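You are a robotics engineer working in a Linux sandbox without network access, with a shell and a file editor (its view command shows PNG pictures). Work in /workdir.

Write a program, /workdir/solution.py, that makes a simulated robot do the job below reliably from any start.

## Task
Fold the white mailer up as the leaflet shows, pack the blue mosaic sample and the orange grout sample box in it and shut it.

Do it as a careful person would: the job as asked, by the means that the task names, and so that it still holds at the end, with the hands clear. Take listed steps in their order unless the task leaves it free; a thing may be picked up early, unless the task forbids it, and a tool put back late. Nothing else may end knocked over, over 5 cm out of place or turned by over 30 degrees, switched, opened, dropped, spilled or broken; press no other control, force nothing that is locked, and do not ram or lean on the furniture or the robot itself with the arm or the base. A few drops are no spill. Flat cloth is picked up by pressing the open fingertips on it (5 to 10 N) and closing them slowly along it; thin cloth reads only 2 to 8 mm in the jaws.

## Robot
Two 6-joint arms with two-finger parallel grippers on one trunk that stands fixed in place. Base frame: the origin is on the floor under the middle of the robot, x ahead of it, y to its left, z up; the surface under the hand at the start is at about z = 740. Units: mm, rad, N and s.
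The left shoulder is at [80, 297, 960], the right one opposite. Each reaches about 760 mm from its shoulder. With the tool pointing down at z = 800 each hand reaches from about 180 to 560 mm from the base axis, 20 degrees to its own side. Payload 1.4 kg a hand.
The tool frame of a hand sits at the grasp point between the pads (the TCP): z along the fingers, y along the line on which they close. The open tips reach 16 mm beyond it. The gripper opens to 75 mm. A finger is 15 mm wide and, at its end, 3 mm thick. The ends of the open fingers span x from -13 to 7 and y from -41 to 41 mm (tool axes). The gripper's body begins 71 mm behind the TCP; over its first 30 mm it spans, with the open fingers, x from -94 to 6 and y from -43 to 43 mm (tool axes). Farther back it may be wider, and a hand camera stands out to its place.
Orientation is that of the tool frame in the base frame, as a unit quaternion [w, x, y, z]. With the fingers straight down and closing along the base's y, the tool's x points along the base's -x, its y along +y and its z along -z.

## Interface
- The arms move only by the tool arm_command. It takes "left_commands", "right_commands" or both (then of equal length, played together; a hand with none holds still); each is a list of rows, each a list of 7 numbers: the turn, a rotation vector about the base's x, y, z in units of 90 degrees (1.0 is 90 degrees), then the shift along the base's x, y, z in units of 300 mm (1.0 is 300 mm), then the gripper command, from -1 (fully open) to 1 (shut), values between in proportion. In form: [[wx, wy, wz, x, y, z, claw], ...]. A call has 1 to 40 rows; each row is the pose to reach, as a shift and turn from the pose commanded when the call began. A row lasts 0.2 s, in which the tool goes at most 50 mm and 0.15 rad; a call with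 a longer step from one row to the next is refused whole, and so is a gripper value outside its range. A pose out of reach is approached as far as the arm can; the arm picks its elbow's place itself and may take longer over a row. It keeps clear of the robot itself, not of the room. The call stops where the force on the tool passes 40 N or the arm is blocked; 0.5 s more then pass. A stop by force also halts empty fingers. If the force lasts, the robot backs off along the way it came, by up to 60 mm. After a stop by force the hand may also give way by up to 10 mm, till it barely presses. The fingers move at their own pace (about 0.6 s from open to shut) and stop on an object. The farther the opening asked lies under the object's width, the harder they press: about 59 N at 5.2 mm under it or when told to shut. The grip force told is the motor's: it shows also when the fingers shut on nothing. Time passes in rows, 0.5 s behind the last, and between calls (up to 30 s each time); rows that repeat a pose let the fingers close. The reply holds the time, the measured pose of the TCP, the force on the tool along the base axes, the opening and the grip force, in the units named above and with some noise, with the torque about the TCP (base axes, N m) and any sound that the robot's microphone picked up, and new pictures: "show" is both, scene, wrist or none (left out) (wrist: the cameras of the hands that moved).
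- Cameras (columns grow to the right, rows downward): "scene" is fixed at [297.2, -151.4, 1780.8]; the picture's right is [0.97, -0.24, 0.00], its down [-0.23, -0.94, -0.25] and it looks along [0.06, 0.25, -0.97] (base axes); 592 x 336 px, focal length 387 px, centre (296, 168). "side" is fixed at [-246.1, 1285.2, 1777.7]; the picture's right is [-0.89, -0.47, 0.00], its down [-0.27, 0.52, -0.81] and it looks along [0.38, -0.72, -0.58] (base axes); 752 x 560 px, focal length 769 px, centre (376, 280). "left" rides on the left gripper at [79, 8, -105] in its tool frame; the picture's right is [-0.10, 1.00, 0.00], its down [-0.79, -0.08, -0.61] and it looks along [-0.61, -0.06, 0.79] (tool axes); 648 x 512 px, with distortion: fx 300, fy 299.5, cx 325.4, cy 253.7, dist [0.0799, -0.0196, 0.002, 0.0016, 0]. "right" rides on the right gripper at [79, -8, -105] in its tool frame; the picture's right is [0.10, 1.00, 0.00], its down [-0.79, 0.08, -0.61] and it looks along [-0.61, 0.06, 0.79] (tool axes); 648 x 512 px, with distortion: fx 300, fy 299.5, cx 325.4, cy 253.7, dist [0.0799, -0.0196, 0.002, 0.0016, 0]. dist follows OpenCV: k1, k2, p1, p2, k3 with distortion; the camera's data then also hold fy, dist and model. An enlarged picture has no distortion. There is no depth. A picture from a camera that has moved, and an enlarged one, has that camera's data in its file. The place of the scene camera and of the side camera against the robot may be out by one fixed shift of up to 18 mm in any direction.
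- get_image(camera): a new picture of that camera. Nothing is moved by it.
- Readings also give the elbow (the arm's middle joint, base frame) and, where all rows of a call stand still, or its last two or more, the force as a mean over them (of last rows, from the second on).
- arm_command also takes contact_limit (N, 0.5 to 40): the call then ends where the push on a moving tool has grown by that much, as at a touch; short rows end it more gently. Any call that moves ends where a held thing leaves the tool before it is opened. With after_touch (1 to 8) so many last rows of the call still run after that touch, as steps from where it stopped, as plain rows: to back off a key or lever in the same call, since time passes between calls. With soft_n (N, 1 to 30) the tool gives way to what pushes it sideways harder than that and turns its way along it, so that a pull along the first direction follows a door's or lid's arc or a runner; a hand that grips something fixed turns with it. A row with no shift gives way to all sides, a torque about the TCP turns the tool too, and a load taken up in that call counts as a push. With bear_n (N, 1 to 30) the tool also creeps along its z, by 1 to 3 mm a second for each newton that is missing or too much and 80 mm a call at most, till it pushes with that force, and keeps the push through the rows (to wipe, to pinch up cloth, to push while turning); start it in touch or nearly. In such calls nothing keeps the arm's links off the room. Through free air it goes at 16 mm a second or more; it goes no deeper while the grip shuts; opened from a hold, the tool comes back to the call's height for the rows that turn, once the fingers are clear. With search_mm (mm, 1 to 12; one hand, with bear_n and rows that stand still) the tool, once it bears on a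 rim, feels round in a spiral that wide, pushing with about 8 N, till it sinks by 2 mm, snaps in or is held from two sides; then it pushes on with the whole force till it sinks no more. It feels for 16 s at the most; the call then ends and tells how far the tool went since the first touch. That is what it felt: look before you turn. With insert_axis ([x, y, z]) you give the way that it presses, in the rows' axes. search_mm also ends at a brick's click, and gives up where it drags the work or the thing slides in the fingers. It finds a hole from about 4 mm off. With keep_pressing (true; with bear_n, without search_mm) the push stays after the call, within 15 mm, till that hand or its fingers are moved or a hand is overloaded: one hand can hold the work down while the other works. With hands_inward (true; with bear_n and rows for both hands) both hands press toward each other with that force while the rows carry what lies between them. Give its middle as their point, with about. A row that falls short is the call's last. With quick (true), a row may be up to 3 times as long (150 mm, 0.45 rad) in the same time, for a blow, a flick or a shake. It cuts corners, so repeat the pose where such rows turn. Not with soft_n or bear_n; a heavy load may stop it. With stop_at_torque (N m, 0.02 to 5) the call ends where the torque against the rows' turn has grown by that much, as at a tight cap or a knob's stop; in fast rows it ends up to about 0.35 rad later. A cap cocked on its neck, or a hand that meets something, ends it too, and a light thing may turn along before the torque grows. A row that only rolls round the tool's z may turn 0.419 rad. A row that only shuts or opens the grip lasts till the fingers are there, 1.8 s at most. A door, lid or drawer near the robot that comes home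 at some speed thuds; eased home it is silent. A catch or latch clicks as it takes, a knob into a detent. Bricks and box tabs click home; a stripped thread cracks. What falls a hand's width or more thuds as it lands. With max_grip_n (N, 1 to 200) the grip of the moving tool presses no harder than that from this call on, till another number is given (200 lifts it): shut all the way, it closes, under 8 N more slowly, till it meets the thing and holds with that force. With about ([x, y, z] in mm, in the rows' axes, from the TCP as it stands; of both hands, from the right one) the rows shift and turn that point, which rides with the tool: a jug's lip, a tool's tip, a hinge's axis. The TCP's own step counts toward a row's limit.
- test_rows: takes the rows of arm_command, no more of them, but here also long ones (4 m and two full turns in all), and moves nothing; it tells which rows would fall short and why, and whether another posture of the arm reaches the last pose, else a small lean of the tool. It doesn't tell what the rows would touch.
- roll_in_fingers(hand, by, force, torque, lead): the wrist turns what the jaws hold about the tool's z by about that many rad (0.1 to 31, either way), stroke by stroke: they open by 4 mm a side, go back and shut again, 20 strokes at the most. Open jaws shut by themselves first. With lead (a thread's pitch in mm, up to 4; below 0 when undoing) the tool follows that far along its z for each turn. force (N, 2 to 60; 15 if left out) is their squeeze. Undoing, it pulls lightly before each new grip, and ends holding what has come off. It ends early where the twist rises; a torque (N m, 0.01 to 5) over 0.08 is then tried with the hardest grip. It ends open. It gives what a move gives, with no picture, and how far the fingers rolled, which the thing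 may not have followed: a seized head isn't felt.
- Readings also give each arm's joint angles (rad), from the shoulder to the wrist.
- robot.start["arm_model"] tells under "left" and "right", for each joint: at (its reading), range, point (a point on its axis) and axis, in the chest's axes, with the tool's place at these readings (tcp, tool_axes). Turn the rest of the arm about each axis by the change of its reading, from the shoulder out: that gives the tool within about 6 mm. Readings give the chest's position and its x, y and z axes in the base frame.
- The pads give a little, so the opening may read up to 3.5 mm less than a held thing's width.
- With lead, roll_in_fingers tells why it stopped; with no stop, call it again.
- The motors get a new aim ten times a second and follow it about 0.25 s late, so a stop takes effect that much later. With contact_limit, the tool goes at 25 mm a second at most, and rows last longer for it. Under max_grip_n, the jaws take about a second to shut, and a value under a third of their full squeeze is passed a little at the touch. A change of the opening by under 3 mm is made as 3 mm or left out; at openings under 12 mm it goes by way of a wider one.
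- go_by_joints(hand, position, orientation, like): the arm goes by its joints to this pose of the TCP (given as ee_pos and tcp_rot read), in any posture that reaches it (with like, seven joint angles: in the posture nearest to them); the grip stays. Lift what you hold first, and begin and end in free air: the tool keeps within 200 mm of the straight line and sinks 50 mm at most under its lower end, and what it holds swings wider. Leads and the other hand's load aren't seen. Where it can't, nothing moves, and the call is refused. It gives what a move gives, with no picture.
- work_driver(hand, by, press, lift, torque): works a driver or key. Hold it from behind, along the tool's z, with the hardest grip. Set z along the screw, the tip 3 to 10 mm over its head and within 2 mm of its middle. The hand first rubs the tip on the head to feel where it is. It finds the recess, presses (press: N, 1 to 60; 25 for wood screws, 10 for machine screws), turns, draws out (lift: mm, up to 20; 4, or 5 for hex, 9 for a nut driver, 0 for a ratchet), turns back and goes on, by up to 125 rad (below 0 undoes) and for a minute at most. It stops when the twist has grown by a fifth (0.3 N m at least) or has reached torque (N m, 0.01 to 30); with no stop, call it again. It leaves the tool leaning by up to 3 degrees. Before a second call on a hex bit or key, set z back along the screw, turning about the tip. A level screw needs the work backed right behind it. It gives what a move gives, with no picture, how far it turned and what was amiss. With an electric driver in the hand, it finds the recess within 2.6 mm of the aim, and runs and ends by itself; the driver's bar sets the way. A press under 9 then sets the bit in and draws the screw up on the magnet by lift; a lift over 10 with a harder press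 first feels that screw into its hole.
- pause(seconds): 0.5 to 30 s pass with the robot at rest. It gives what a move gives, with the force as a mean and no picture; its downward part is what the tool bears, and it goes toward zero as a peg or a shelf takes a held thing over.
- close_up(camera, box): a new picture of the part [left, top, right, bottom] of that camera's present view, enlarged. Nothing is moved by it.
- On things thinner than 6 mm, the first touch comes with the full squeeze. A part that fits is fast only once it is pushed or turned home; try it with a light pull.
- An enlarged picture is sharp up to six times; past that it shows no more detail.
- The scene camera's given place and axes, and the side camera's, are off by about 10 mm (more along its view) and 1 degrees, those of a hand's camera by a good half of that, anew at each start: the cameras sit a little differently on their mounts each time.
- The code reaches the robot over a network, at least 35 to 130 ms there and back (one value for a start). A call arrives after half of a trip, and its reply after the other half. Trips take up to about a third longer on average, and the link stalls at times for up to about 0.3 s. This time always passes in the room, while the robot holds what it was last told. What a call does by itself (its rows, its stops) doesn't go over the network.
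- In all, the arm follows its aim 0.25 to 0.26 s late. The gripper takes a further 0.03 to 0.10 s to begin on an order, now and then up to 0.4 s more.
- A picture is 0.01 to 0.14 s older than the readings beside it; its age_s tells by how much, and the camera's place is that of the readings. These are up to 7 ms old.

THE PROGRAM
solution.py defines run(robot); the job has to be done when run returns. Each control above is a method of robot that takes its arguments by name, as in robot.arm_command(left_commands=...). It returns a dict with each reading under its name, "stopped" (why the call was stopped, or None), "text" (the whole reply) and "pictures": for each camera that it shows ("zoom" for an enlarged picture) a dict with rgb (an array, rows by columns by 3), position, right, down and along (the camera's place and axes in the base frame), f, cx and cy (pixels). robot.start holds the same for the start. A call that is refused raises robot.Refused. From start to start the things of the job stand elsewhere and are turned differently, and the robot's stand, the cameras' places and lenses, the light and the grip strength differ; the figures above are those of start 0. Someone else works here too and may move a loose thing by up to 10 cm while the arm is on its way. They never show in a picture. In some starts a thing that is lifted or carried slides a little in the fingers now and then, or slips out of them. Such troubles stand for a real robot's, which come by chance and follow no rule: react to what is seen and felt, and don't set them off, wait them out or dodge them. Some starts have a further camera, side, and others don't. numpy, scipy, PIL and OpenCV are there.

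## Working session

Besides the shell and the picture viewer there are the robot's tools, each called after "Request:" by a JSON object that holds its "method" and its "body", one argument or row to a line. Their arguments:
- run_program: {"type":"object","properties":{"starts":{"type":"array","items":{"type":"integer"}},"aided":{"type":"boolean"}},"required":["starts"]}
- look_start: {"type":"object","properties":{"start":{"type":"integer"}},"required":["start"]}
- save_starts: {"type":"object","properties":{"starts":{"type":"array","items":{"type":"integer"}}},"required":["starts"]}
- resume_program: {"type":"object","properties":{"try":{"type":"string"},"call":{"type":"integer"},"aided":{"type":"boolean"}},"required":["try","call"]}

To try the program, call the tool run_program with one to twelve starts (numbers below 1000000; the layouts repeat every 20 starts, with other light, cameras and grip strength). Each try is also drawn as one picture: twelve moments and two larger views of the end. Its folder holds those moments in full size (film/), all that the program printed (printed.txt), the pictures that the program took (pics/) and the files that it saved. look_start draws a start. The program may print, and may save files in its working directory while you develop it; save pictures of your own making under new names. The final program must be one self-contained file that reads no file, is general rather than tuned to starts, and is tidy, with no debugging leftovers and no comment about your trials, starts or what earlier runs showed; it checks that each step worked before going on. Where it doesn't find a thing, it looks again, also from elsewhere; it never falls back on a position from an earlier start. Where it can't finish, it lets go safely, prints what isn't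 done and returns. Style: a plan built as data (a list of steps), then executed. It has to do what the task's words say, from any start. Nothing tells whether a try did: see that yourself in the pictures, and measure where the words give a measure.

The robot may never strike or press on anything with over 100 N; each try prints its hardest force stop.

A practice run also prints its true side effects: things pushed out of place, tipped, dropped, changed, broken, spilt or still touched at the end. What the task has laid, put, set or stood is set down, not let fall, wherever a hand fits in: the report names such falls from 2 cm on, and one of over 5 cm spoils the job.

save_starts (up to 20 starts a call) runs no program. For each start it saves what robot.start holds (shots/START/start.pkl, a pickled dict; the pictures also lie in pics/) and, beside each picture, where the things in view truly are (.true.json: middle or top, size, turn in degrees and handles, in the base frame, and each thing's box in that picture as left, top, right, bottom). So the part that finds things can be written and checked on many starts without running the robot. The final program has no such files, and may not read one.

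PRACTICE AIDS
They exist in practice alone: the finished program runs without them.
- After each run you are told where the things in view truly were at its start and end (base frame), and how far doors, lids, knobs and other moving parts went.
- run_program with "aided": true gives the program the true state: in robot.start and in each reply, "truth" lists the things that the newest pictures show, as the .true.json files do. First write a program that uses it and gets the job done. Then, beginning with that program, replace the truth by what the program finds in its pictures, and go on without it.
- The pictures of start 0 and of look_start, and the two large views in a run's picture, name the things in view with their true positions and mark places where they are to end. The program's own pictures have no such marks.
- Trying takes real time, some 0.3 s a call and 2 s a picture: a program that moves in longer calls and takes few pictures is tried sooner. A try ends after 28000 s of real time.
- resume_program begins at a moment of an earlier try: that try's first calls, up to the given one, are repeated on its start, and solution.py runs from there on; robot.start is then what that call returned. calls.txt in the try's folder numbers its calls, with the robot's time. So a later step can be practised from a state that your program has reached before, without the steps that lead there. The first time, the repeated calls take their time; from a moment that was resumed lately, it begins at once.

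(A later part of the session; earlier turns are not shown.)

Request:
{"method": "run_program", "body": {
  "starts": [24,37,22,21,30,39,26,28],
  "aided": true
}}

```text
start 24: the program ran to its end; ended at 888 s after 592 calls; force stops 0; side effects: none; picture: runs/076_start24/film.png
truly, at the start (base frame, mm): white mailer middle [266.0, 249.0, 741.0], turned -121.0 degrees; blue mosaic sample middle [247.0, -142.0, 760.0], turned -82.0 degrees; white mailer inside top [270.0, 247.0, 743.0], turned -121.0 degrees; orange grout sample box middle [336.0, -133.0, 761.0], turned -87.0 degrees; white mailer right back ear middle [279.0, 90.0, 741.0], turned to 0.0 degrees (shut 90.0, open 0.0); white mailer right lid wing middle [369.0, 51.0, 741.0], turned to 0.0 degrees (shut 90.0, open 0.0); white mailer right inner wall middle [160.0, 75.0, 741.0], turned to 0.0 degrees (shut 90.0, open 0.0); white mailer right wall top middle [177.0, 104.0, 741.0], turned to 0.0 degrees (shut 90.0, open 0.0); sample board middle [291.0, -138.0, 746.0], turned -84.0 degrees; white mailer right outer wall middle [196.0, 134.0, 741.0], turned to 0.0 degrees (shut 90.0, open 0.0); white mailer back wall middle [348.0, 199.0, 741.0], turned to -0.0 degrees (shut 90.0, open 0.0); white mailer left outer wall middle [337.0, 364.0, 741.0], turned to 0.0 degrees (shut 90.0, open 0.0); white mailer lid middle [428.0, 150.0, 741.0], turned to 0.0 degrees (shut 90.0, open 0.0); white mailer front wall middle [185.0, 298.0, 741.0], turned to 0.0 degrees (shut 90.0, open 0.0); white mailer left back ear middle [414.0, 309.0, 741.0], turned to 0.0 degrees (shut 90.0, open 0.0); white mailer left wall top middle [355.0, 394.0, 741.0], turned to 0.0 degrees (shut 90.0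, open 0.0)
truly, at the end (base frame, mm): white mailer middle [369.0, 94.0, 741.0], turned -85.0 degrees; blue mosaic sample middle [369.0, 130.0, 751.0], turned -174.0 degrees; white mailer inside top [373.0, 94.0, 743.0], turned -85.0 degrees; orange grout sample box middle [375.0, 58.0, 752.0], turned -174.0 degrees; blue work shorts middle [364.0, -318.0, 772.0], its own corners (two of the hem, then the upper outer ends) [[404.0, -270.0, 741.0], [294.0, -290.0, 741.0], [277.0, -267.0, 766.0], [407.0, -227.0, 745.0]], the middle of its top edge [279.0, -310.0, 785.0], 20% lying open
truly, parts that move: white mailer right back ear turns from 90 (shut) to 0 (open) degrees: 0 at the start, -38.8 to 158.1 on the way, 89.6 at the end; white mailer right lid wing turns from 90 (shut) to 0 (open) degrees: 0 at the start, -1.7 to 162.3 on the way, 95.3 at the end; white mailer right inner wall turns from 90 (shut) to 0 (open) degrees: 0 at the start, 0 to 111.1 on the way, 87.8 at the end; white mailer right wall top turns from 90 (shut) to 0 (open) degrees: 0 at the start, 0 to 99.4 on the way, 91.5 at the end; white mailer right outer wall turns from 90 (shut) to 0 (open) degrees: 0 at the start, 0 to 90.4 on the way, 89.6 at the end; white mailer back wall turns from 90 (shut) to 0 (open) degrees: -0 at the start, -0 to 151.1 on the way, 91.1 at the end; white mailer left outer wall turns from 90 (shut) to 0 (open) degrees: 0 at the start, -2.1 to 90.6 on the way, 89.6 at the end; white mailer lid turns from 90 (shut) to 0 (open) degrees: 0 at the start, -12.7 to 91 on the way, 90.8 at the end

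start 37: the program ran to its end; ended at 233 s after 159 calls; force stops 0; side effects: none; picture: runs/076_start37/film.png
truly, at the start (base frame, mm): white mailer middle [296.0, 219.0, 741.0], turned -84.0 degrees; blue mosaic sample middle [244.0, -138.0, 760.0], turned 162.0 degrees; white mailer inside top [300.0, 220.0, 743.0], turned -84.0 degrees; orange grout sample box middle [213.0, -222.0, 761.0], turned 157.0 degrees; white mailer right inner wall middle [316.0, 16.0, 741.0], turned to 0.0 degrees (shut 90.0, open 0.0); white mailer back wall middle [391.0, 229.0, 741.0], turned to -0.0 degrees (shut 90.0, open 0.0); white mailer left outer wall middle [283.0, 354.0, 741.0], turned to 0.0 degrees (shut 90.0, open 0.0); white mailer front wall middle [201.0, 210.0, 741.0], turned to 0.0 degrees (shut 90.0, open 0.0); white mailer right wall top middle [313.0, 50.0, 741.0], turned to 0.0 degrees (shut 90.0, open 0.0); sample board middle [228.0, -180.0, 746.0], turned 160.0 degrees; white mailer left back ear middle [377.0, 357.0, 741.0], turned to 0.0 degrees (shut 90.0, open 0.0); white mailer left wall top middle [280.0, 388.0, 741.0], turned to 0.0 degrees (shut 90.0, open 0.0); white mailer left front ear middle [190.0, 338.0, 741.0], turned to -0.0 degrees (shut 90.0, open 0.0); white mailer right outer wall middle [310.0, 85.0, 741.0], turned to 0.0 degrees (shut 90.0, open 0.0); white mailer right front ear middle [215.0, 82.0, 741.0], turned to -0.0 degrees (shut 90.0, open 0.0); white mailer left inner wall middle [276.0, 423.0, 741.0], turned to 0.0 degrees (shut 90.0, open 0.0)
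truly, at the end (base frame, mm): white mailer middle [296.0, 219.0, 741.0], turned -84.0 degrees; blue mosaic sample middle [244.0, -138.0, 760.0], turned 162.0 degrees; white mailer inside top [300.0, 220.0, 743.0], turned -84.0 degrees; orange grout sample box middle [213.0, -222.0, 761.0], turned 157.0 degrees; blue work shorts middle [364.0, -418.0, 772.0], its own corners (two of the hem, then the upper outer ends) [[404.0, -370.0, 741.0], [294.0, -390.0, 741.0], [277.0, -367.0, 766.0], [407.0, -327.0, 745.0]], the middle of its top edge [279.0, -410.0, 785.0], 20% lying open; white mailer left inner wall middle [276.0, 423.0, 741.0], turned to 0.0 degrees (shut 90.0, open 0.0); white mailer left wall top middle [280.0, 388.0, 741.0], turned to 0.0 degrees (shut 90.0, open 0.0); white mailer left outer wall middle [283.0, 354.0, 741.0], turned to 0.0 degrees (shut 90.0, open 0.0); white mailer left front ear middle [190.0, 338.0, 741.0], turned to -0.0 degrees (shut 90.0, open 0.0); white mailer left back ear middle [377.0, 357.0, 741.0], turned to 0.0 degrees (shut 90.0, open 0.0); white mailer left lid wing middle [475.0, 353.0, 741.0], turned to 0.0 degrees (shut 90.0, open 0.0)
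truly, parts that move: white mailer right inner wall turns from 90 (shut) to 0 (open) degrees: 0 at the start, 0 to 0 on the way, 0 at the end; white mailer back wall turns from 90 (shut) to 0 (open) degrees: -0 at the start, -0 to -0 on the way, -0 at the end; white mailer left outer wall turns from 90 (shut) to 0 (open) degrees: 0 at the start, 0 to 0 on the way, 0 at the end; white mailer front wall turns from 90 (shut) to 0 (open) degrees: 0 at the start, 0 to 0 on the way, 0 at the end; white mailer right wall top turns from 90 (shut) to 0 (open) degrees: 0 at the start, 0 to 0 on the way, 0 at the end; white mailer left back ear turns from 90 (shut) to 0 (open) degrees: 0 at the start, 0 to 0 on the way, 0 at the end; white mailer left wall top turns from 90 (shut) to 0 (open) degrees: 0 at the start, 0 to 0 on the way, 0 at the end; white mailer left front ear turns from 90 (shut) to 0 (open) degrees: -0 at the start, -0 to -0 on the way, -0 at the end

start 22: the program ran to its end; ended at 412 s after 294 calls; force stops 0; side effects: none; picture: runs/076_start22/film.png
truly, at the start (base frame, mm): white mailer middle [301.0, 284.0, 741.0], turned -82.0 degrees; blue mosaic sample middle [230.0, -182.0, 760.0], turned -85.0 degrees; white mailer inside top [305.0, 285.0, 743.0], turned -82.0 degrees; orange grout sample box middle [319.0, -177.0, 761.0], turned -90.0 degrees; white mailer right inner wall middle [331.0, 82.0, 741.0], turned to 0.0 degrees (shut 90.0, open 0.0); white mailer right wall top middle [326.0, 116.0, 741.0], turned to 0.0 degrees (shut 90.0, open 0.0); white mailer back wall middle [396.0, 298.0, 741.0], turned to -0.0 degrees (shut 90.0, open 0.0); white mailer right front ear middle [226.0, 143.0, 741.0],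 turned to -0.0 degrees (shut 90.0, open 0.0); white mailer right outer wall middle [321.0, 151.0, 741.0], turned to 0.0 degrees (shut 90.0, open 0.0); sample board middle [274.0, -180.0, 746.0], turned -87.0 degrees; white mailer left outer wall middle [281.0, 418.0, 741.0], turned to 0.0 degrees (shut 90.0, open 0.0); white mailer left back ear middle [375.0, 425.0, 741.0], turned to 0.0 degrees (shut 90.0, open 0.0); white mailer front wall middle [207.0, 270.0, 741.0], turned to 0.0 degrees (shut 90.0, open 0.0); white mailer right back ear middle [413.0, 171.0, 741.0], turned to 0.0 degrees (shut 90.0, open 0.0); white mailer lid middle [488.0, 312.0, 741.0], turned to 0.0 degrees (shut 90.0, open 0.0); white mailer left wall top middle [276.0, 452.0, 741.0], turned to 0.0 degrees (shut 90.0, open 0.0)
truly, at the end (base frame, mm): white mailer middle [396.0, 223.0, 741.0], turned -88.0 degrees; blue mosaic sample middle [230.0, -182.0, 760.0], turned -85.0 degrees; white mailer inside top [400.0, 223.0, 743.0], turned -88.0 degrees; orange grout sample box middle [319.0, -177.0, 761.0], turned -90.0 degrees; blue work shorts middle [364.0, -368.0, 772.0], its own corners (two of the hem, then the upper outer ends) [[404.0, -320.0, 741.0], [294.0, -340.0, 741.0], [277.0, -317.0, 766.0], [407.0, -277.0, 745.0]], the middle of its top edge [279.0, -360.0, 785.0], 20% lying open; white mailer left front ear middle [332.0, 319.0, 783.0], turned to 92.8 degrees (shut 90.0, open 0.0); white mailer left lid wing middle [490.0, 343.0, 863.0], turned to 0.1 degrees (shut 90.0, open 0.0); white mailer left inner wall middle [388.0, 427.0, 743.0], turned to 0.9 degrees (shut 90.0, open 0.0); white mailer left wall top middle [389.0, 393.0, 742.0], turned to 0.8 degrees (shut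 90.0, open 0.0); white mailer left outer wall middle [391.0, 358.0, 742.0], turned to 0.0 degrees (shut 90.0, open 0.0); white mailer left back ear middle [437.0, 325.0, 779.0], turned to 90.1 degrees (shut 90.0, open 0.0); white mailer tuck flap middle [519.0, 228.0, 949.0], turned to -0.0 degrees (shut 90.0, open 0.0)
truly, parts that move: white mailer right inner wall turns from 90 (shut) to 0 (open) degrees: 0 at the start, 0 to 0 on the way, -0 at the end; white mailer right wall top turns from 90 (shut) to 0 (open) degrees: 0 at the start, 0 to 0.3 on the way, 0.2 at the end; white mailer back wall turns from 90 (shut) to 0 (open) degrees: -0 at the start, -0 to 139.1 on the way, 73.7 at the end; white mailer right front ear turns from 90 (shut) to 0 (open) degrees: -0 at the start, -0 to 1.4 on the way, 1 at the end; white mailer right outer wall turns from 90 (shut) to 0 (open) degrees: 0 at the start, 0 to 1.5 on the way, 0 at the end; white mailer left outer wall turns from 90 (shut) to 0 (open) degrees: 0 at the start, -2.1 to 1.1 on the way, 0 at the end; white mailer left back ear turns from 90 (shut) to 0 (open) degrees: 0 at the start, -7.9 to 153.9 on the way, 90.1 at the end; white mailer front wall turns from 90 (shut) to 0 (open) degrees: 0 at the start, -0.3 to 89.2 on the way, 51.4 at the end

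start 21: the program ran to its end; ended at 945 s after 711 calls; force stops 0; side effects: none; picture: runs/076_start21/film.png
truly, at the start (base frame, mm): white mailer middle [276.0, 66.0, 741.0], turned -107.0 degrees; blue mosaic sample middle [261.0, -256.0, 760.0], turned -86.0 degrees; white mailer inside top [280.0, 65.0, 743.0], turned -107.0 degrees; orange grout sample box middle [351.0, -252.0, 761.0], turned -91.0 degrees; sample board middle [306.0, -254.0, 746.0], turned -88.0 degrees; white mailer back wall middle [368.0, 38.0, 741.0], turned to -0.0 degrees (shut 90.0, open 0.0); white mailer front wall middle [185.0, 94.0, 741.0], turned to 0.0 degrees (shut 90.0, open 0.0); white mailer right outer wall middle [237.0, -63.0, 741.0], turned to 0.0 degrees (shut 90.0, open 0.0); blue work shorts middle [414.0, -468.0, 772.0], its own corners (two of the hem, then the upper outer ends) [[454.0, -420.0, 741.0], [344.0, -440.0, 741.0], [327.0, -417.0, 766.0], [457.0, -377.0, 745.0]], the middle of its top edge [329.0, -460.0, 785.0], 20% lying open; white mailer right back ear middle [329.0, -85.0, 741.0], turned to 0.0 degrees (shut 90.0, open 0.0); white mailer right front ear middle [149.0, -29.0, 741.0], turned to -0.0 degrees (shut 90.0, open 0.0); white mailer right wall top middle [227.0, -96.0, 741.0], turned to 0.0 degrees (shut 90.0, open 0.0); white mailer left outer wall middle [316.0, 195.0, 741.0], turned to 0.0 degrees (shut 90.0, open 0.0); white mailer left back ear middle [404.0, 161.0, 741.0], turned to 0.0 degrees (shut 90.0, open 0.0); white mailer left front ear middle [224.0, 217.0, 741.0], turned to -0.0 degrees (shut 90.0, open 0.0); white mailer lid middle [458.0, 10.0, 741.0], turned to 0.0 degrees (shut 90.0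, open 0.0)
truly, at the end (base frame, mm): white mailer middle [381.0, 86.0, 741.0], turned -85.0 degrees; blue mosaic sample middle [382.0, 122.0, 751.0], turned -175.0 degrees; white mailer inside top [385.0, 87.0, 743.0], turned -85.0 degrees; orange grout sample box middle [388.0, 53.0, 752.0], turned -174.0 degrees; blue work shorts middle [414.0, -468.0, 772.0], its own corners (two of the hem, then the upper outer ends) [[454.0, -420.0, 741.0], [344.0, -440.0, 741.0], [327.0, -417.0, 766.0], [457.0, -377.0, 745.0]], the middle of its top edge [329.0, -460.0, 785.0], 20% lying open; sample board middle [306.0, -254.0, 746.0], turned -88.0 degrees; white mailer left wall top middle [372.0, 186.0, 805.0], turned to 86.2 degrees (shut 90.0, open 0.0)
truly, parts that move: white mailer back wall turns from 90 (shut) to 0 (open) degrees: -0 at the start, -0 to 141.1 on the way, 91 at the end; white mailer front wall turns from 90 (shut) to 0 (open) degrees: 0 at the start, 0 to 89.5 on the way, 89.3 at the end; white mailer right outer wall turns from 90 (shut) to 0 (open) degrees: 0 at the start, 0 to 90.5 on the way, 89.6 at the end; white mailer right back ear turns from 90 (shut) to 0 (open) degrees: 0 at the start, -10.8 to 158.2 on the way, 89.6 at the end; white mailer right front ear turns from 90 (shut) to 0 (open) degrees: -0 at the start, -0 to 154.8 on the way, 89.6 at the end; white mailer right wall top turns from 90 (shut) to 0 (open) degrees: 0 at the start, 0 to 99.4 on the way, 92.6 at the end; white mailer left outer wall turns from 90 (shut) to 0 (open) degrees: 0 at the start, -1.1 to 90.5 on the way, 89.6 at the end; white mailer left back ear turns from 90 (shut) to 0 (open) degrees: 0 at the start, -12.3 to 156.1 on the way, 89.6 at the end

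start 30: the program ran to its end; ended at 643 s after 363 calls; force stops 1, the hardest at 133 N; side effects: none; picture: runs/076_start30/film.png
truly, at the start (base frame, mm): white mailer middle [465.0, 157.0, 741.0], turned -61.0 degrees; blue mosaic sample middle [429.0, -174.0, 760.0], turned -90.0 degrees; white mailer inside top [469.0, 159.0, 743.0], turned -61.0 degrees; orange grout sample box middle [519.0, -177.0, 761.0], turned -95.0 degrees; white mailer left front ear middle [321.0, 224.0, 741.0], turned to -0.0 degrees (shut 90.0, open 0.0); white mailer front wall middle [382.0, 111.0, 741.0], turned to 0.0 degrees (shut 90.0, open 0.0); white mailer left outer wall middle [400.0, 275.0, 741.0], turned to 0.0 degrees (shut 90.0, open 0.0); white mailer left wall top middle [384.0, 306.0, 741.0], turned to 0.0 degrees (shut 90.0, open 0.0); white mailer left inner wall middle [367.0, 336.0, 741.0], turned to 0.0 degrees (shut 90.0, open 0.0); white mailer right front ear middle [444.0, -1.0, 741.0], turned to -0.0 degrees (shut 90.0, open 0.0); white mailer left back ear middle [486.0, 315.0, 741.0], turned to 0.0 degrees (shut 90.0, open 0.0); blue work shorts middle [564.0, -368.0, 772.0], its own corners (two of the hem, then the upper outer ends) [[604.0, -320.0, 741.0], [494.0, -340.0, 741.0], [477.0, -317.0, 766.0], [607.0, -277.0, 745.0]], the middle of its top edge [479.0, -360.0, 785.0], 20% lying open; white mailer back wall middle [549.0, 203.0, 741.0], turned to -0.0 degrees (shut 90.0, open 0.0); white mailer right outer wall middle [530.0, 38.0, 741.0], turned to 0.0 degrees (shut 90.0, open 0.0); white mailer right wall top middle [547.0, 8.0, 741.0], turned to 0.0 degrees (shut 90.0, open 0.0); sample board middle [474.0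, -176.0, 746.0], turned -92.0 degrees
truly, at the end (base frame, mm): white mailer middle [551.0, 328.0, 792.0], turned -102.0 degrees; blue mosaic sample middle [429.0, -174.0, 760.0], turned -90.0 degrees; white mailer inside top [555.0, 327.0, 790.0], turned -102.0 degrees; orange grout sample box middle [519.0, -177.0, 761.0], turned -95.0 degrees; white mailer left front ear middle [541.0, 461.0, 873.0], turned to -8.7 degrees (shut 90.0, open 0.0); white mailer front wall middle [520.0, 334.0, 873.0], turned to 51.1 degrees (shut 90.0, open 0.0)
truly, parts that move: white mailer left front ear turns from 90 (shut) to 0 (open) degrees: -0 at the start, -40.7 to 156.3 on the way, -8.7 at the end; white mailer front wall turns from 90 (shut) to 0 (open) degrees: 0 at the start, -0.2 to 89.3 on the way, 51.1 at the end; white mailer left outer wall turns from 90 (shut) to 0 (open) degrees: 0 at the start, -19.9 to 90.5 on the way, 2.8 at the end; white mailer left wall top turns from 90 (shut) to 0 (open) degrees: 0 at the start, 0 to 90.6 on the way, 42.8 at the end; white mailer left inner wall turns from 90 (shut) to 0 (open) degrees: 0 at the start, 0 to 110.9 on the way, 54.9 at the end; white mailer right front ear turns from 90 (shut) to 0 (open) degrees: -0 at the start, -2.1 to 3.2 on the way, -0.9 at the end; white mailer left back ear turns from 90 (shut) to 0 (open) degrees: 0 at the start, -18 to 157.6 on the way, 87 at the end; white mailer back wall turns from 90 (shut) to 0 (open) degrees: -0 at the start, -0 to 143.7 on the way, 71.6 at the end

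start 39: the program ran to its end; ended at 615 s after 446 calls; force stops 0; side effects: sample mailer is still touched; sample mailer front is still touched; picture: runs/076_start39/film.png
truly, at the start (base frame, mm): white mailer middle [346.0, 182.0, 741.0], turned -97.0 degrees; blue mosaic sample middle [400.0, -154.0, 760.0], turned 89.0 degrees; white mailer inside top [350.0, 181.0, 743.0], turned -97.0 degrees; orange grout sample box middle [310.0, -150.0, 761.0], turned 84.0 degrees; sample board middle [355.0, -152.0, 746.0], turned 87.0 degrees; white mailer right inner wall middle [321.0, -21.0, 741.0], turned to 0.0 degrees (shut 90.0, open 0.0); white mailer right wall top middle [325.0, 13.0, 741.0], turned to 0.0 degrees (shut 90.0, open 0.0); white mailer right outer wall middle [329.0, 48.0, 741.0], turned to 0.0 degrees (shut 90.0, open 0.0); white mailer front wall middle [251.0, 193.0, 741.0], turned to 0.0 degrees (shut 90.0, open 0.0); white mailer left outer wall middle [363.0, 316.0, 741.0], turned to 0.0 degrees (shut 90.0, open 0.0); white mailer back wall middle [441.0, 170.0, 741.0], turned to -0.0 degrees (shut 90.0, open 0.0); white mailer right back ear middle [424.0, 42.0, 741.0], turned to 0.0 degrees (shut 90.0, open 0.0); white mailer left front ear middle [268.0, 321.0, 741.0], turned to -0.0 degrees (shut 90.0, open 0.0); white mailer right front ear middle [237.0, 66.0, 741.0], turned to -0.0 degrees (shut 90.0, open 0.0); white mailer left wall top middle [367.0, 350.0, 741.0], turned to 0.0 degrees (shut 90.0, open 0.0); white mailer left back ear middle [455.0, 298.0, 741.0], turned to 0.0 degrees (shut 90.0, open 0.0)
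truly, at the end (base frame, mm): white mailer middle [385.0, 94.0, 742.0], turned -76.0 degrees; blue mosaic sample middle [400.0, -154.0, 760.0], turned 89.0 degrees; white mailer inside top [389.0, 95.0, 744.0], turned -76.0 degrees; orange grout sample box middle [310.0, -150.0, 761.0], turned 84.0 degrees; white mailer left front ear middle [326.0, 183.0, 773.0], turned to 89.6 degrees (shut 90.0, open 0.0); white mailer left outer wall middle [360.0, 195.0, 774.0], turned to 89.6 degrees (shut 90.0, open 0.0); white mailer left inner wall middle [362.0, 188.0, 774.0], turned to 89.2 degrees (shut 90.0, open 0.0); white mailer left wall top middle [360.0, 192.0, 805.0], turned to 90.1 degrees (shut 90.0, open 0.0); white mailer left back ear middle [395.0, 200.0, 773.0], turned to 89.6 degrees (shut 90.0, open 0.0); white mailer front wall middle [322.0, 79.0, 773.0], turned to 88.7 degrees (shut 90.0, open 0.0); white mailer back wall middle [447.0, 110.0, 774.0], turned to 89.3 degrees (shut 90.0, open 0.0); white mailer left lid wing middle [420.0, 222.0, 869.0], turned to 0.1 degrees (shut 90.0, open 0.0); white mailer lid middle [448.0, 110.0, 868.0], turned to -0.3 degrees (shut 90.0, open 0.0); white mailer right inner wall middle [408.0, 1.0, 774.0], turned to 88.1 degrees (shut 90.0, open 0.0); white mailer right front ear middle [374.0, -11.0, 773.0], turned to 89.6 degrees (shut 90.0, open 0.0); white mailer right outer wall middle [410.0, -6.0, 774.0], turned to 89.6 degrees (shut 90.0, open 0.0)
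truly, parts that move: white mailer right inner wall turns from 90 (shut) to 0 (open) degrees: 0 at the start, 0 to 111.5 on the way, 88.1 at the end; white mailer right wall top turns from 90 (shut) to 0 (open) degrees: 0 at the start, 0 to 99.2 on the way, 91.3 at the end; white mailer right outer wall turns from 90 (shut) to 0 (open) degrees: 0 at the start, 0 to 90.4 on the way, 89.6 at the end; white mailer front wall turns from 90 (shut) to 0 (open) degrees: 0 at the start, 0 to 89.6 on the way, 88.7 at the end; white mailer left outer wall turns from 90 (shut) to 0 (open) degrees: 0 at the start, -1.9 to 90.4 on the way, 89.6 at the end; white mailer back wall turns from 90 (shut) to 0 (open) degrees: -0 at the start, -0 to 148.4 on the way, 89.3 at the end; white mailer right back ear turns from 90 (shut) to 0 (open) degrees: 0 at the start, -28.5 to 159.1 on the way, 89.6 at the end; white mailer left front ear turns from 90 (shut) to 0 (open) degrees: -0 at the start, -0 to 155.6 on the way, 89.6 at the end

start 26: the program ran to its end; ended at 801 s after 554 calls; force stops 3, the hardest at 72 N; side effects: none; picture: runs/076_start26/film.png
truly, at the start (base frame, mm): white mailer middle [389.0, 150.0, 741.0], turned -96.0 degrees; blue mosaic sample middle [403.0, -182.0, 760.0], turned -83.0 degrees; white mailer inside top [393.0, 149.0, 743.0], turned -96.0 degrees; orange grout sample box middle [493.0, -174.0, 761.0], turned -88.0 degrees; white mailer front wall middle [294.0, 160.0, 741.0], turned to 0.0 degrees (shut 90.0, open 0.0); white mailer left front ear middle [309.0, 288.0, 741.0], turned to -0.0 degrees (shut 90.0, open 0.0); white mailer right front ear middle [281.0, 32.0, 741.0], turned to -0.0 degrees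 (shut 90.0, open 0.0); white mailer left outer wall middle [404.0, 284.0, 741.0], turned to 0.0 degrees (shut 90.0, open 0.0); white mailer right outer wall middle [374.0, 16.0, 741.0], turned to 0.0 degrees (shut 90.0, open 0.0); white mailer back wall middle [484.0, 139.0, 741.0], turned to -0.0 degrees (shut 90.0, open 0.0); white mailer left wall top middle [408.0, 319.0, 741.0], turned to 0.0 degrees (shut 90.0, open 0.0); white mailer right wall top middle [371.0, -19.0, 741.0], turned to 0.0 degrees (shut 90.0, open 0.0); blue work shorts middle [514.0, -368.0, 772.0], its own corners (two of the hem, then the upper outer ends) [[554.0, -320.0, 741.0], [444.0, -340.0, 741.0], [427.0, -317.0, 766.0], [557.0, -277.0, 745.0]], the middle of its top edge [429.0, -360.0, 785.0], 20% lying open; white mailer left inner wall middle [411.0, 353.0, 741.0], turned to 0.0 degrees (shut 90.0, open 0.0); white mailer right inner wall middle [367.0, -53.0, 741.0], turned to 0.0 degrees (shut 90.0, open 0.0); white mailer left back ear middle [497.0, 267.0, 741.0], turned to 0.0 degrees (shut 90.0, open 0.0)
truly, at the end (base frame, mm): white mailer middle [431.0, 257.0, 741.0], turned -68.0 degrees; blue mosaic sample middle [403.0, -182.0, 760.0], turned -83.0 degrees; white mailer inside top [435.0, 258.0, 743.0], turned -68.0 degrees; orange grout sample box middle [493.0, -174.0, 761.0], turned -88.0 degrees; white mailer left lid wing middle [448.0, 388.0, 868.0], turned to 0.1 degrees (shut 90.0, open 0.0); white mailer tuck flap middle [492.0, 281.0, 957.0], turned to -0.0 degrees (shut 90.0, open 0.0); white mailer left wall top middle [394.0, 349.0, 805.0], turned to 77.8 degrees (shut 90.0, open 0.0); white mailer left outer wall middle [392.0, 353.0, 773.0],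 turned to 89.7 degrees (shut 90.0, open 0.0); white mailer left front ear middle [361.0, 336.0, 772.0], turned to 89.6 degrees (shut 90.0, open 0.0); white mailer left inner wall middle [395.0, 346.0, 775.0], turned to 101.4 degrees (shut 90.0, open 0.0); white mailer left back ear middle [426.0, 363.0, 772.0], turned to 89.6 degrees (shut 90.0, open 0.0); white mailer lid middle [491.0, 281.0, 867.0], turned to 0.0 degrees (shut 90.0, open 0.0); blue work shorts middle [514.0, -368.0, 772.0], its own corners (two of the hem, then the upper outer ends) [[554.0, -320.0, 741.0], [444.0, -340.0, 741.0], [427.0, -317.0, 766.0], [557.0, -277.0, 745.0]], the middle of its top edge [429.0, -360.0, 785.0], 20% lying open
truly, parts that move: white mailer front wall turns from 90 (shut) to 0 (open) degrees: 0 at the start, 0 to 89.7 on the way, 89.5 at the end; white mailer left front ear turns from 90 (shut) to 0 (open) degrees: -0 at the start, -0 to 156.3 on the way, 89.6 at the end; white mailer right front ear turns from 90 (shut) to 0 (open) degrees: -0 at the start, -0 to 153.6 on the way, 89.6 at the end; white mailer left outer wall turns from 90 (shut) to 0 (open) degrees: 0 at the start, -2.7 to 90.5 on the way, 89.7 at the end; white mailer right outer wall turns from 90 (shut) to 0 (open) degrees: 0 at the start, 0 to 90.4 on the way, 89.6 at the end; white mailer back wall turns from 90 (shut) to 0 (open) degrees: -0 at the start, -0.4 to 141.7 on the way, 89.5 at the end; white mailer left wall top turns from 90 (shut) to 0 (open) degrees: 0 at the start, 0 to 81.7 on the way, 77.8 at the end; white mailer right wall top turns from 90 (shut) to 0 (open) degrees: 0 at the start, 0 to 99.6 on the way, 94.3 at the end

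start 28: the program ran to its end; ended at 999 s after 685 calls; force stops 0; side effects: none; picture: runs/076_start28/film.png
truly, at the start (base frame, mm): white mailer middle [324.0, 68.0, 741.0], turned -110.0 degrees; blue mosaic sample middle [354.0, -271.0, 760.0], turned -98.0 degrees; white mailer inside top [328.0, 66.0, 743.0], turned -110.0 degrees; orange grout sample box middle [442.0, -286.0, 761.0], turned -103.0 degrees; white mailer front wall middle [235.0, 99.0, 741.0], turned to 0.0 degrees (shut 90.0, open 0.0); sample board middle [398.0, -279.0, 746.0], turned -100.0 degrees; white mailer right outer wall middle [279.0, -60.0, 741.0], turned to 0.0 degrees (shut 90.0, open 0.0); white mailer right front ear middle [192.0, -22.0, 741.0], turned to -0.0 degrees (shut 90.0, open 0.0); white mailer right inner wall middle [256.0, -125.0, 741.0], turned to 0.0 degrees (shut 90.0, open 0.0); white mailer right back ear middle [370.0, -85.0, 741.0], turned to 0.0 degrees (shut 90.0, open 0.0); white mailer right wall top middle [267.0, -92.0, 741.0], turned to 0.0 degrees (shut 90.0, open 0.0); white mailer back wall middle [414.0, 35.0, 741.0], turned to -0.0 degrees (shut 90.0, open 0.0); white mailer right lid wing middle [465.0, -105.0, 741.0], turned to 0.0 degrees (shut 90.0, open 0.0); white mailer left front ear middle [279.0, 220.0, 741.0], turned to -0.0 degrees (shut 90.0, open 0.0); white mailer left outer wall middle [370.0, 195.0, 741.0], turned to 0.0 degrees (shut 90.0, open 0.0); white mailer left wall top middle [381.0, 228.0, 741.0], turned to 0.0 degrees (shut 90.0, open 0.0)
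truly, at the end (base frame, mm): white mailer middle [380.0, 102.0, 741.0], turned -86.0 degrees; blue mosaic sample middle [382.0, 138.0, 751.0], turned -175.0 degrees; white mailer inside top [384.0, 102.0, 743.0], turned -86.0 degrees; orange grout sample box middle [385.0, 68.0, 752.0], turned -175.0 degrees; blue work shorts middle [464.0, -468.0, 772.0], its own corners (two of the hem, then the upper outer ends) [[504.0, -420.0, 741.0], [394.0, -440.0, 741.0], [377.0, -417.0, 766.0], [507.0, -377.0, 745.0]], the middle of its top edge [379.0, -460.0, 785.0], 20% lying open; white mailer left wall top middle [373.0, 202.0, 805.0], turned to 87.6 degrees (shut 90.0, open 0.0); sample board middle [398.0, -279.0, 746.0], turned -100.0 degrees
truly, parts that move: white mailer front wall turns from 90 (shut) to 0 (open) degrees: 0 at the start, 0 to 89.7 on the way, 89.3 at the end; white mailer right outer wall turns from 90 (shut) to 0 (open) degrees: 0 at the start, 0 to 90.5 on the way, 89.6 at the end; white mailer right front ear turns from 90 (shut) to 0 (open) degrees: -0 at the start, -0 to 154.9 on the way, 89.6 at the end; white mailer right inner wall turns from 90 (shut) to 0 (open) degrees: 0 at the start, 0 to 111.4 on the way, 85 at the end; white mailer right back ear turns from 90 (shut) to 0 (open) degrees: 0 at the start, -18.2 to 157.8 on the way, 89.6 at the end; white mailer right wall top turns from 90 (shut) to 0 (open) degrees: 0 at the start, 0 to 99.4 on the way, 94.3 at the end; white mailer back wall turns from 90 (shut) to 0 (open) degrees: -0 at the start, -0 to 144.1 on the way, 91.1 at the end; white mailer right lid wing turns from 90 (shut) to 0 (open) degrees: 0 at the start, -2.1 to 163.1 on the way, 95.6 at the end
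```

```bash
cd /workdir/dev; cat > ov.sh <<'E'
#!/bin/bash
# ov.sh NNN : overview of troubles in a run
for d in /workdir/runs/$1_start*; do echo "== ${d##*_}"; awk '/^STEP/{k=$2; next} /^(   choose|[0-9]+ |BIAS|misfit| )/{next} /heard: click/{next} {print "  "k": "substr($0,1,'${2:-170}')}' $d/out.txt | uniq -c | sed 's/^ *//' | head -${3:-14}; done
E
chmod +x ov.sh; ./ov.sh 076
```

```text
== start21
1   10: stand the back wall upright: the back wall does not stand upright
1   25: TEXT 552 ['the left forearm leant on something, up to 13 N']
1   29: fold the left wing: the left wing does not stay in
1   35: END 36 t=945 cpu 49
== start22
4   10: stand the back wall upright: the back wall does not stand upright
1   10: FAILED 10
1   10: END 10 t=412 cpu 27
== start24
1   25: TEXT 468 ['the left forearm leant on something, up to 12 N']
1   35: END 36 t=888 cpu 35
== start26
1   17: fold and lock the right side: the arm was stopped: stopped in row 2 (right hand): the force on the tool passed its limit at 40 N (the readings are from after the stop); t
1   17: TEXT 464 ['stopped in row 3 (right hand): the arm was blocked; the commanded pose is now the measured one']
1   17: fold and lock the right side: the arm was stopped: stopped in row 3 (right hand): the arm was blocked; the commanded pose is now the measured one
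1   17: TEXT 505 ['stopped in row 2 (right hand): the force on the tool passed its limit at 55 N (the readings are from after the stop); the commanded pose is now the me']
1   17: fold and lock the right side: the arm was stopped: stopped in row 2 (right hand): the force on the tool passed its limit at 55 N (the readings are from after the stop); t
1   17: TEXT 547 ['stopped in row 2 (right hand): the force on the tool passed its limit at 72 N (the readings are from after the stop); the commanded pose is now the me']
1   17: fold and lock the right side: the arm was stopped: stopped in row 2 (right hand): the force on the tool passed its limit at 72 N (the readings are from after the stop); t
1   17: FAILED 17
1   17: END 17 t=801 cpu 77
== start28
1   21: pack the blue mosaic sample: the blue mosaic sample does not lie in its place
1   22: TEXT 459 ['stopped in row 2 (right hand): the held thing left the tool; the commanded pose is now the measured one']
1   22: pack the orange grout sample box: the arm was stopped: stopped in row 2 (right hand): the held thing left the tool; the commanded pose is now the measured one
1   25: TEXT 521 ['the left forearm leant on something, up to 10 N']
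1   29: fold the left wing: the left wing does not stay in
1   35: END 36 t=998 cpu 54
== start30
1   11: TEXT 300 ['stopped in row 2 (left hand): the force on the tool passed its limit at 133 N (the readings are from after the stop); the commanded pose is now the me']
1   11: fold and lock the left side: the arm was stopped: stopped in row 2 (left hand): the force on the tool passed its limit at 133 N (the readings are from after the stop); th
1   11: fold and lock the left side: the left inner wall is not down
1   11: fold and lock the left side: the left hand has no room to work (reach)
1   11: TEXT 356 ['stopped in row 3 (left hand): the arm was blocked; the commanded pose is now the measured one']
1   11: fold and lock the left side: the arm was stopped: stopped in row 3 (left hand): the arm was blocked; the commanded pose is now the measured one
1   11: FAILED 11
1   11: END 11 t=642 cpu 177
== start37
4   0: find the flat mailer: the blank has been moved
1   0: FAILED 0
1   0: END 0 t=233 cpu 18
== start39
1   11: TEXT 280 ["left hand out of reach, approached as far as the arm can: row 1 (row 1: the arm can't take that pose from this posture; short by 0.0 mm and 0.07 rad)"]
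1   11: fold and lock the left side: the arm was stopped: t: 383.8
1   11: left_ee_pos: [403.1, 313.2, 777.2]
1   11: left_tcp_rot: [0.272, 0.009, 0.962, 0.001]
1   11: left_ft_force: [-0.3, 0.1, -0.2]
1   11: left_mean force: [-0.6, 0.82, 0.26]
1   11: left_torque: [-0.03, -0.03, -0.06]
1   11: left_finger_gap: 15.0
1   11: left_grip_force: 0.1
1   11: left_joint angles: [-0.044, 0.335, 0.0, 2.421, -0.166, 1.545, -0.056]
1   11: left_elbow: [167.0, 305.1, 1209.0]
1   11: left hand out of reach, approached as far as the arm can: row 1 (row 1: the arm can't take that pose from this posture; short by 0.0 mm and 0.07 rad)
1   11: right_ee_pos: [324.6, 149.1, 788.3]
1   11: right_tcp_rot: [0.313, -0.618, 0.669, 0.268]
```

```bash
cd /workdir/runs; head -12 076_start37/out.txt | cut -c1-200; ls 076_start37/pics | head -30 | tr '\n' ' '; echo; grep -v "^left_\|^right_\|^chest\|^stops" 076_start39/out.txt | awk '/^STEP 11/,/^STEP 12/' | cut -c1-200 | head -24;  grep -v "^left_\|^right_\|^chest\|^stops" 076_start39/out.txt | awk '/^STEP 19/,/^END/' | cut -c1-260 | tail -22
```

```text
STEP 0 find the flat mailer call 0
find the flat mailer: the blank has been moved
find the flat mailer: the blank has been moved
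find the flat mailer: the blank has been moved
find the flat mailer: the blank has been moved
FAILED 0
159    T end (array([8.5, 2.4, 1.3]), 0) 
END 0 t=233 cpu 18
000_left.json 000_left.png 000_right.json 000_right.png 000_scene.json 000_scene.png 000_side.json 000_side.png 004_zoom.json 004_zoom.png 005_zoom.json 005_zoom.png 008_zoom.json 008_zoom.png 009_right.json 009_right.png 011_zoom.json 011_zoom.png 012_right.json 012_right.png 014_zoom.json 014_zoom.png 016_right.json 016_right.png 018_zoom.json 018_zoom.png 019_right.json 019_right.png 022_zoom.json 022_zoom.png 
STEP 11 fold and lock the left side call 253
   choose left 22 ('front', (-8, -29, 1))
260    T under (array([-5.7, -0. ,  0.2]), 9) LO=2.6 RO=2.3 RT=6.1
278    clamp 200 l tip [ -4.9 101.8  23.1] err [3.1 0.3 2.2] rot [-1.3 -0.8  0.8] F [ 1.2  0.9 -4.8] rd [-0.2  4.8  5.4] gap 9.2 grip 52.2
279    T  (array([-2.1,  0.7, -1. ]), 0) LBE=90.0 LI=109.7 LO=90.4 LT=70.4 RO=0.6 RT=1.2
TEXT 280 ["left hand out of reach, approached as far as the arm can: row 1 (row 1: the arm can't take that pose from this posture; short by 0.0 mm and 0.07 rad)"]
fold and lock the left side: the arm was stopped: t: 383.8
left hand out of reach, approached as far as the arm can: row 1 (row 1: the arm can't take that pose from this posture; short by 0.0 mm and 0.07 rad)
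left joints allow a turn about the tool's z of: [2.094, -2.094]
285 t=389 look 2 261/315 [397.6 216.6  -2.2] err [-0.1 -0.8  0.7] dbt 1.6 
291 t=411 look 4 491/648 [397.7 216.8  -2.3] err [ 0.  -0.5 -0.4] dbt 0.7 LO=88(?)~1 LT=23(70)~5 LI=104(?)~5
   choose left 20 ('front', (-8, -29, 1))
298    T under (array([-2.5,  3.1,  0.9]), 1) LI=107.3
305    clamp 200 l tip [-13.5 101.4  15.9] err [-5.5 -0.1 -5.1] rot [-1.3 -1.1  1.5] F [-6.7  0.3 10.6] rd [ 2.6  5.1 -0.6] gap 9.2 grip 52.5
306    T  (array([-0.2,  0.1,  0.5]), 0) LI=111.2
308    press 0 l tip [ 3.5 98.1 21.6] err [-12.5  -2.1  -4.9] rot [-0.2 -0.6  0.5] F [ 5.  -0.6 -9.4] rd [-5.  -0.2 10.7] gap 16.2 grip 0.1
309    T  (array([ 0.8,  0.1, -0.5]), 0) LI=107.2
311    clamp 6 l tip [ 13.4 100.7  25.9] err [-2.6  0.5 -0.6] rot [ 0.5 -0.9  0.1] F [ 2.1 -0.2 -5.3] rd [1.8 1.8 0.1] gap 9.2 grip 5.0
312    T  (array([-0.2,  0.1,  0.5]), 0) LI=109.5
TEXT 313 ['heard: click, click']
313    press 9 l tip [ 16.3 102.7  21.8] err [0.3 2.1 4.3] rot [ 0.4 -3.   0.3] F [  6.6  -0.7 -17.7] rd [-6.7 -1.6 24.9] gap 9.4 grip 5.4
314    T  (array([-0.2,  0.1,  0.5]), 0) B=87.1 LI=90.1 LT=90.3
315    press 14 l tip [ 17.  102.9  22.4] err [1.  0.1 4.9] rot [ 0.4 -3.   0.3] F [  2.8  -0.4 -17.4] rd [-3.5 -1.4 19.4] gap 9.4 grip 5.5
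316    T  (array([-0.2,  0.1,  0.5]), 0) 
left joints allow a turn about the tool's z of: [0.0, -1.396]
437 t=609 look 2 168/209 [380.4  99.9  15.2] err [ 1.5 -0.4  0. ] dbt 1.7 RI=92(88)
TEXT 438 ["left hand out of reach, approached as far as the arm can: row 1 (row 1: the arm would meet the robot's body; short by 13.0 mm and 0.052 rad)"]
slide the mailer to the samples: the arm was stopped: t: 610.5
left hand out of reach, approached as far as the arm can: row 1 (row 1: the arm would meet the robot's body; short by 13.0 mm and 0.052 rad)
left joints allow a turn about the tool's z of: [0.0, -1.396]
440 t=610 look 2 168/211 [380.1 100.   15.1] err [ 1.2 -0.3  0. ] dbt 1.7 RI=92(88)
TEXT 441 ["left hand out of reach, approached as far as the arm can: row 1 (row 1: the arm would meet the robot's body; short by 13.0 mm and 0.052 rad)"]
slide the mailer to the samples: the arm was stopped: t: 611.6
left hand out of reach, approached as far as the arm can: row 1 (row 1: the arm would meet the robot's body; short by 13.0 mm and 0.052 rad)
left joints allow a turn about the tool's z of: [0.0, -1.396]
443 t=612 look 2 169/210 [380.  100.   15.1] err [ 1.1 -0.3 -0. ] dbt 1.7 RI=92(88)
TEXT 444 ["left hand out of reach, approached as far as the arm can: row 1 (row 1: the arm would meet the robot's body; short by 13.0 mm and 0.052 rad)"]
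slide the mailer to the samples: the arm was stopped: t: 612.8
left hand out of reach, approached as far as the arm can: row 1 (row 1: the arm would meet the robot's body; short by 13.0 mm and 0.052 rad)
left joints allow a turn about the tool's z of: [0.0, -1.396]
FAILED 19
TEXT 446 ["left hand out of reach, approached as far as the arm can: row 1 (row 1: the arm would meet the robot's body; short by 24.0 mm and 0.035 rad)"]
eft_joint angles: [0.499, 0.295, 0.0, 2.564, -0.15, 1.871, 0.689]
left hand out of reach, approached as far as the arm can: row 1 (row 1: the arm would meet the robot's body; short by 24.0 mm and 0.035 rad)
left joints allow a turn about the tool's z of: [0.0, -1.396]
```

```bash
cd /workdir/runs; awk '/^STEP 11/,/^END/' 076_start30/out.txt | cut -c1-215 | head -34; echo; awk '/^STEP 17/,/^END/' 076_start26/out.txt | cut -c1-215 | head -32
```

```text
STEP 11 fold and lock the left side call 257
   choose left 17 ('reach', (-8, -29, 1))
264    T under (array([ 3.1, -3.7, -1.4]), 9) RT=6.7
282    clamp 200 l tip [-4.6 99.  22.8] err [ 3.4 -2.5  1.9] rot [-1.9 -1.1  0.4] F [-1.1  1.3  0.8] rd [-3.8  4.1  1.7] gap 9.0 grip 56.9
283    T  (array([ 3.2, -1.5, -0.7]), 0) LBE=90.0 LFE=89.9 LI=110.9 LO=90.4 LT=69.2 RO=0.6 RT=1.2
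285    press 0 l tip [ 5.1 95.6 18.9] err [-10.9  -1.2  -7.6] rot [-0.4  2.4  0.2] F [ 2.4 -0.1 -1.4] rd [-1.6 -0.4  2.2] gap 15.2 grip 0.7
286    T  (array([ 3.2, -1.5, -0.7]), 0) LI=102.6 LT=71.4
290    clamp 6 l tip [21.3 96.6 32.4] err [ 5.3 -0.2  5.9] rot [-0.2 -1.6 -0.1] F [ 2.4  0.5 -5.4] rd [ 0.7 -0.1  4.3] gap 12.4 grip 8.3
291    T  (array([ 3.2, -1.5, -1.7]), 0) LI=105.1 LT=69.6
292    clamp 20 l tip [21.3 98.  32.1] err [5.3 1.2 5.6] rot [ 0.3 -1.6 -0. ] F [ 2.7  0.3 -5.9] rd [-1.4  0.3  4.2] gap 8.7 grip 37.6
293    T  (array([ 3.2, -1.5, -1.7]), 0) LI=110.9
294    press 9 l tip [23.7 97.9 33.2] err [ 7.7 -0.1 15.7] rot [ 0.2 -3.9 -0.5] F [  8.3   0.  -19.1] rd [-10.5  -1.7  22. ] gap 8.7 grip 36.8
295    T  (array([ 4.2, -1.6, -1.7]), 0) 
296    press 14 l tip [22.2 97.5 29.8] err [ 6.2 -0.4 12.3] rot [ 0.3 -3.3 -0.6] F [  9.6   0.2 -25. ] rd [-15.6   1.3  26.1] gap 8.7 grip 37.2
297    T  (array([ 4.2, -1.6, -1.7]), 0) 
298    press 19 l tip [22.3 97.6 30.1] err [ 6.3  0.1 12.6] rot [ 0.3 -3.4 -0.6] F [  9.7   0.1 -28.3] rd [-14.5   0.8  29.6] gap 8.7 grip 36.7
299    T  (array([ 4.2, -1.6, -1.7]), 0) 
TEXT 300 ['stopped in row 2 (left hand): the force on the tool passed its limit at 133 N (the readings are from after the stop); the commanded pose is now the me']
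fold and lock the left side: the arm was stopped: stopped in row 2 (left hand): the force on the tool passed its limit at 133 N (the readings are from after the stop); the commanded pose is now the measured one
305 t=428 look 2 267/327 [409.4 222.9  -0.9] err [ 0.1 -0.2 -0.2] dbt 1.5 LI=111(106)
311 t=445 look 4 436/595 [407.6 220.1  -0.9] err [-1.6 -3.  -0.2] dbt 0.7 LO=86(?)~1 LT=60(?)~6 LI=92(65)~8
   choose left 29 ('left top', (-8, -29, 1))
318    T under (array([  2.4, -13.9,  -2.1]), 8) B=74.7 F=73.9 LBE=87.1 LFE=17.4 LI=57.2 LO=-3.2 LT=41.5 RBE=-4.4 RO=2.2
323    clamp 200 l tip [-12.1 100.9  15.6] err [-4.1 -0.6 -5.4] rot [-0.3  1.3 -0.1] F [-0.5 -0.8  5.7] rd [ 0.7  0.5 -1.4] gap 0.0 grip 39.4
324    T  (array([ 0.6, -5.6, -1.2]), 3) F=79.4 LFE=39.1 LO=3.5 RO=0.5
325    clamp 200 l tip [-16.3 102.1  15. ] err [-8.3  0.6 -6. ] rot [-0.   1.7  0.4] F [ 0.1 -0.1  3.1] rd [ 1.3  1.1 -1.4] gap 0.0 grip 40.3
326    T  (array([ 0.6, -5.6, -1.2]), 3) 
fold and lock the left side: the left inner wall is not down
331 t=481 look 2 209/357 [443.6 289.5   2.3] err [1.5 1.8 0.1] dbt 1.5 B=76(75) LFE=92(39) LBE=93(87) LO=90(4)
335 t=488 look 3 346/596 [441.9 292.4   2.6] err [-0.2  4.7  0.3] dbt 0.9 LFE=40(39) LO=1(?)~1 LT=103(?)~4 LI=-5(?)~4 RW=6(1)
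fold and lock the left side: the left hand has no room to work (reach)
346 t=525 look 4 101/827 [468.2 342.7   3.9] err [ 9.5 14.1 -2.3] dbt 0.9 F=67(58) LO=1(-20) LT=103(42) LI=-5(57) RT=0(8) RI=0(7)
353 t=592 look 5 112/783 [459.  341.8   6.5] err [11.4 15.1 -0.7] dbt 0.9 F=71(62) LFE=40(-2) LBE=91(87) LO=88(-18)~4 LT=75(44)~8 LI=98(60)~8 RBE=-0(-4) RT=0(9) RI=0(8)
   choose left 30 ('left top', (-32,))

STEP 17 fold and lock the right side call 384
   choose right 16 ('front', (-8, -33, -1))
388    T under (array([ 0.3,  4. , -0. ]), 12) 
406    clamp 200 r tip [ -0.7 -97.4  30.8] err [7.3 4.1 9.8] rot [ 2.7 -1.3 -0.8] F [-2.5 -1.4  3.2] rd [-1.9 -3.9  2.8] gap 8.8 grip 58.7
407    T  (array([-1.5,  2.7, -0.5]), 0) RI=108.5 RO=90.4 RT=71.7
409    press 0 r tip [ 14.4 -97.9  24.5] err [-1.6  1.  -2. ] rot [-0.   0.1 -0.1] F [-0.9 -0.3  1.9] rd [ 2.5  1.6 -1.9] gap 14.7 grip 0.0
410    T  (array([-1.5,  2.7, -0.5]), 0) RT=69.4
411    clamp 6 r tip [ 14.8 -99.4  24.9] err [-1.2 -0.5 -1.6] rot [0.  0.  0.1] F [ 0.4  0.  -0.6] rd [ 2.1  3.1 -0.3] gap 9.0 grip 10.4
412    T  (array([-0.5,  2.7, -0.5]), 0) RT=71.7
413    press 9 r tip [ 14.4 -96.4  24.3] err [-1.6  3.1  6.8] rot [-0.  -0.6  0.3] F [ 2.9  0.2 -9.7] rd [-3.5 -0.6 11.9] gap 8.6 grip 35.1
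414    T  (array([-1.5,  2.7, -0.5]), 0) RI=101.8 RT=78.5
415    press 14 r tip [ 14.9 -95.9  23.8] err [-1.1  0.5  6.3] rot [-0.4 -0.5  0.2] F [  1.6   0.1 -12.4] rd [-4.4 -3.  16.8] gap 8.6 grip 35.1
416    T  (array([-1.5,  2.7, -0.5]), 0) 
417    press 19 r tip [ 13.6 -95.1  23.3] err [-2.4  0.8  5.8] rot [-0.8 -0.2  0.3] F [  4.5   0.6 -18.7] rd [-7.9 -3.3 24.2] gap 8.6 grip 35.5
418    T  (array([-0.5,  2.7, -0.5]), 0) 
TEXT 419 ['heard: click, click', 'stopped in row 2 (right hand): the force on the tool passed its limit at 40 N (the readings are from after the stop); the commanded pose is now the me']
fold and lock the right side: the arm was stopped: stopped in row 2 (right hand): the force on the tool passed its limit at 40 N (the readings are from after the stop); the commanded pose is now the measured one
425 t=579 look 2 165/208 [397.4 233.5  17.5] err [ 0.2 -0.3  0.6] dbt 1.1 LT=88(81) LI=92(99) RT=69(94) RI=111(85)
429 t=586 look 3 241/317 [398.2 232.6  17.5] err [ 0.9 -1.3  0.6] dbt 0.8 LT=88(81) LI=92(99) RO=89(?)~1 RT=17(94)~4 RI=100(?)~4
   choose right 15 ('front', (-8, -33, -1))
436    T under (array([1.1, 2.5, 0.3]), 2) 
443    clamp 200 r tip [-15.2 -99.3  12.2] err [-7.2  2.2 -8.8] rot [ 1.6  2.2 -0.4] F [-1.2 -1.1  7.1] rd [-1.3 -2.6 -1. ] gap 8.8 grip 59.0
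444    T  (array([-1. ,  1.6,  1. ]), 1) RI=87.8
446    press 0 r tip [   6.9 -100.7   16.5] err [ -9.1  -0.9 -10. ] rot [-0.5  2.3  0.6] F [ 0.9 -0.6  1.9] rd [ 3.6  2.2 -1.2] gap 14.7 grip 0.0
447    T  (array([-1. ,  1.6, -0. ]), 0) 
450    clamp 6 r tip [ 14.1 -99.5  23.8] err [-1.9  0.3 -2.7] rot [-0.1  0.9  0.3] F [0.3 0.1 1.3] rd [-2.9 -3.6  1.2] gap 9.2 grip 9.4
451    T  (array([-1. ,  1.6, -0. ]), 0) 
452    press 9 r tip [ 15.4 -96.6  24.2] err [-0.6  2.9  6.7] rot [-0.  -0.9  0.5] F [ 2.2 -0.1 -9.1] rd [-1.3 -0.2 12.2] gap 9.2 grip 8.1
453    T  (array([-2. ,  1.7,  1. ]), 0) 
454    press 14 r tip [ 14.9 -94.3  17.7] err [-1.1  2.3  0.2] rot [-0.6  0.1  0.5] F [  1.4  -0.2 -11.5] rd [-1.7 -0.6 16.7] gap 9.4 grip 4.4
455    T  (array([-2. ,  1.7,  1. ]), 0) 
456    press 19 r tip [ 16.1 -97.   17.1] err [ 0.1 -2.7 -0.4] rot [-0.9  0.9  0.3] F [  1.1  -0.3 -13.8] rd [-3.7 -2.3 22.7] gap 9.7 grip 5.1
```

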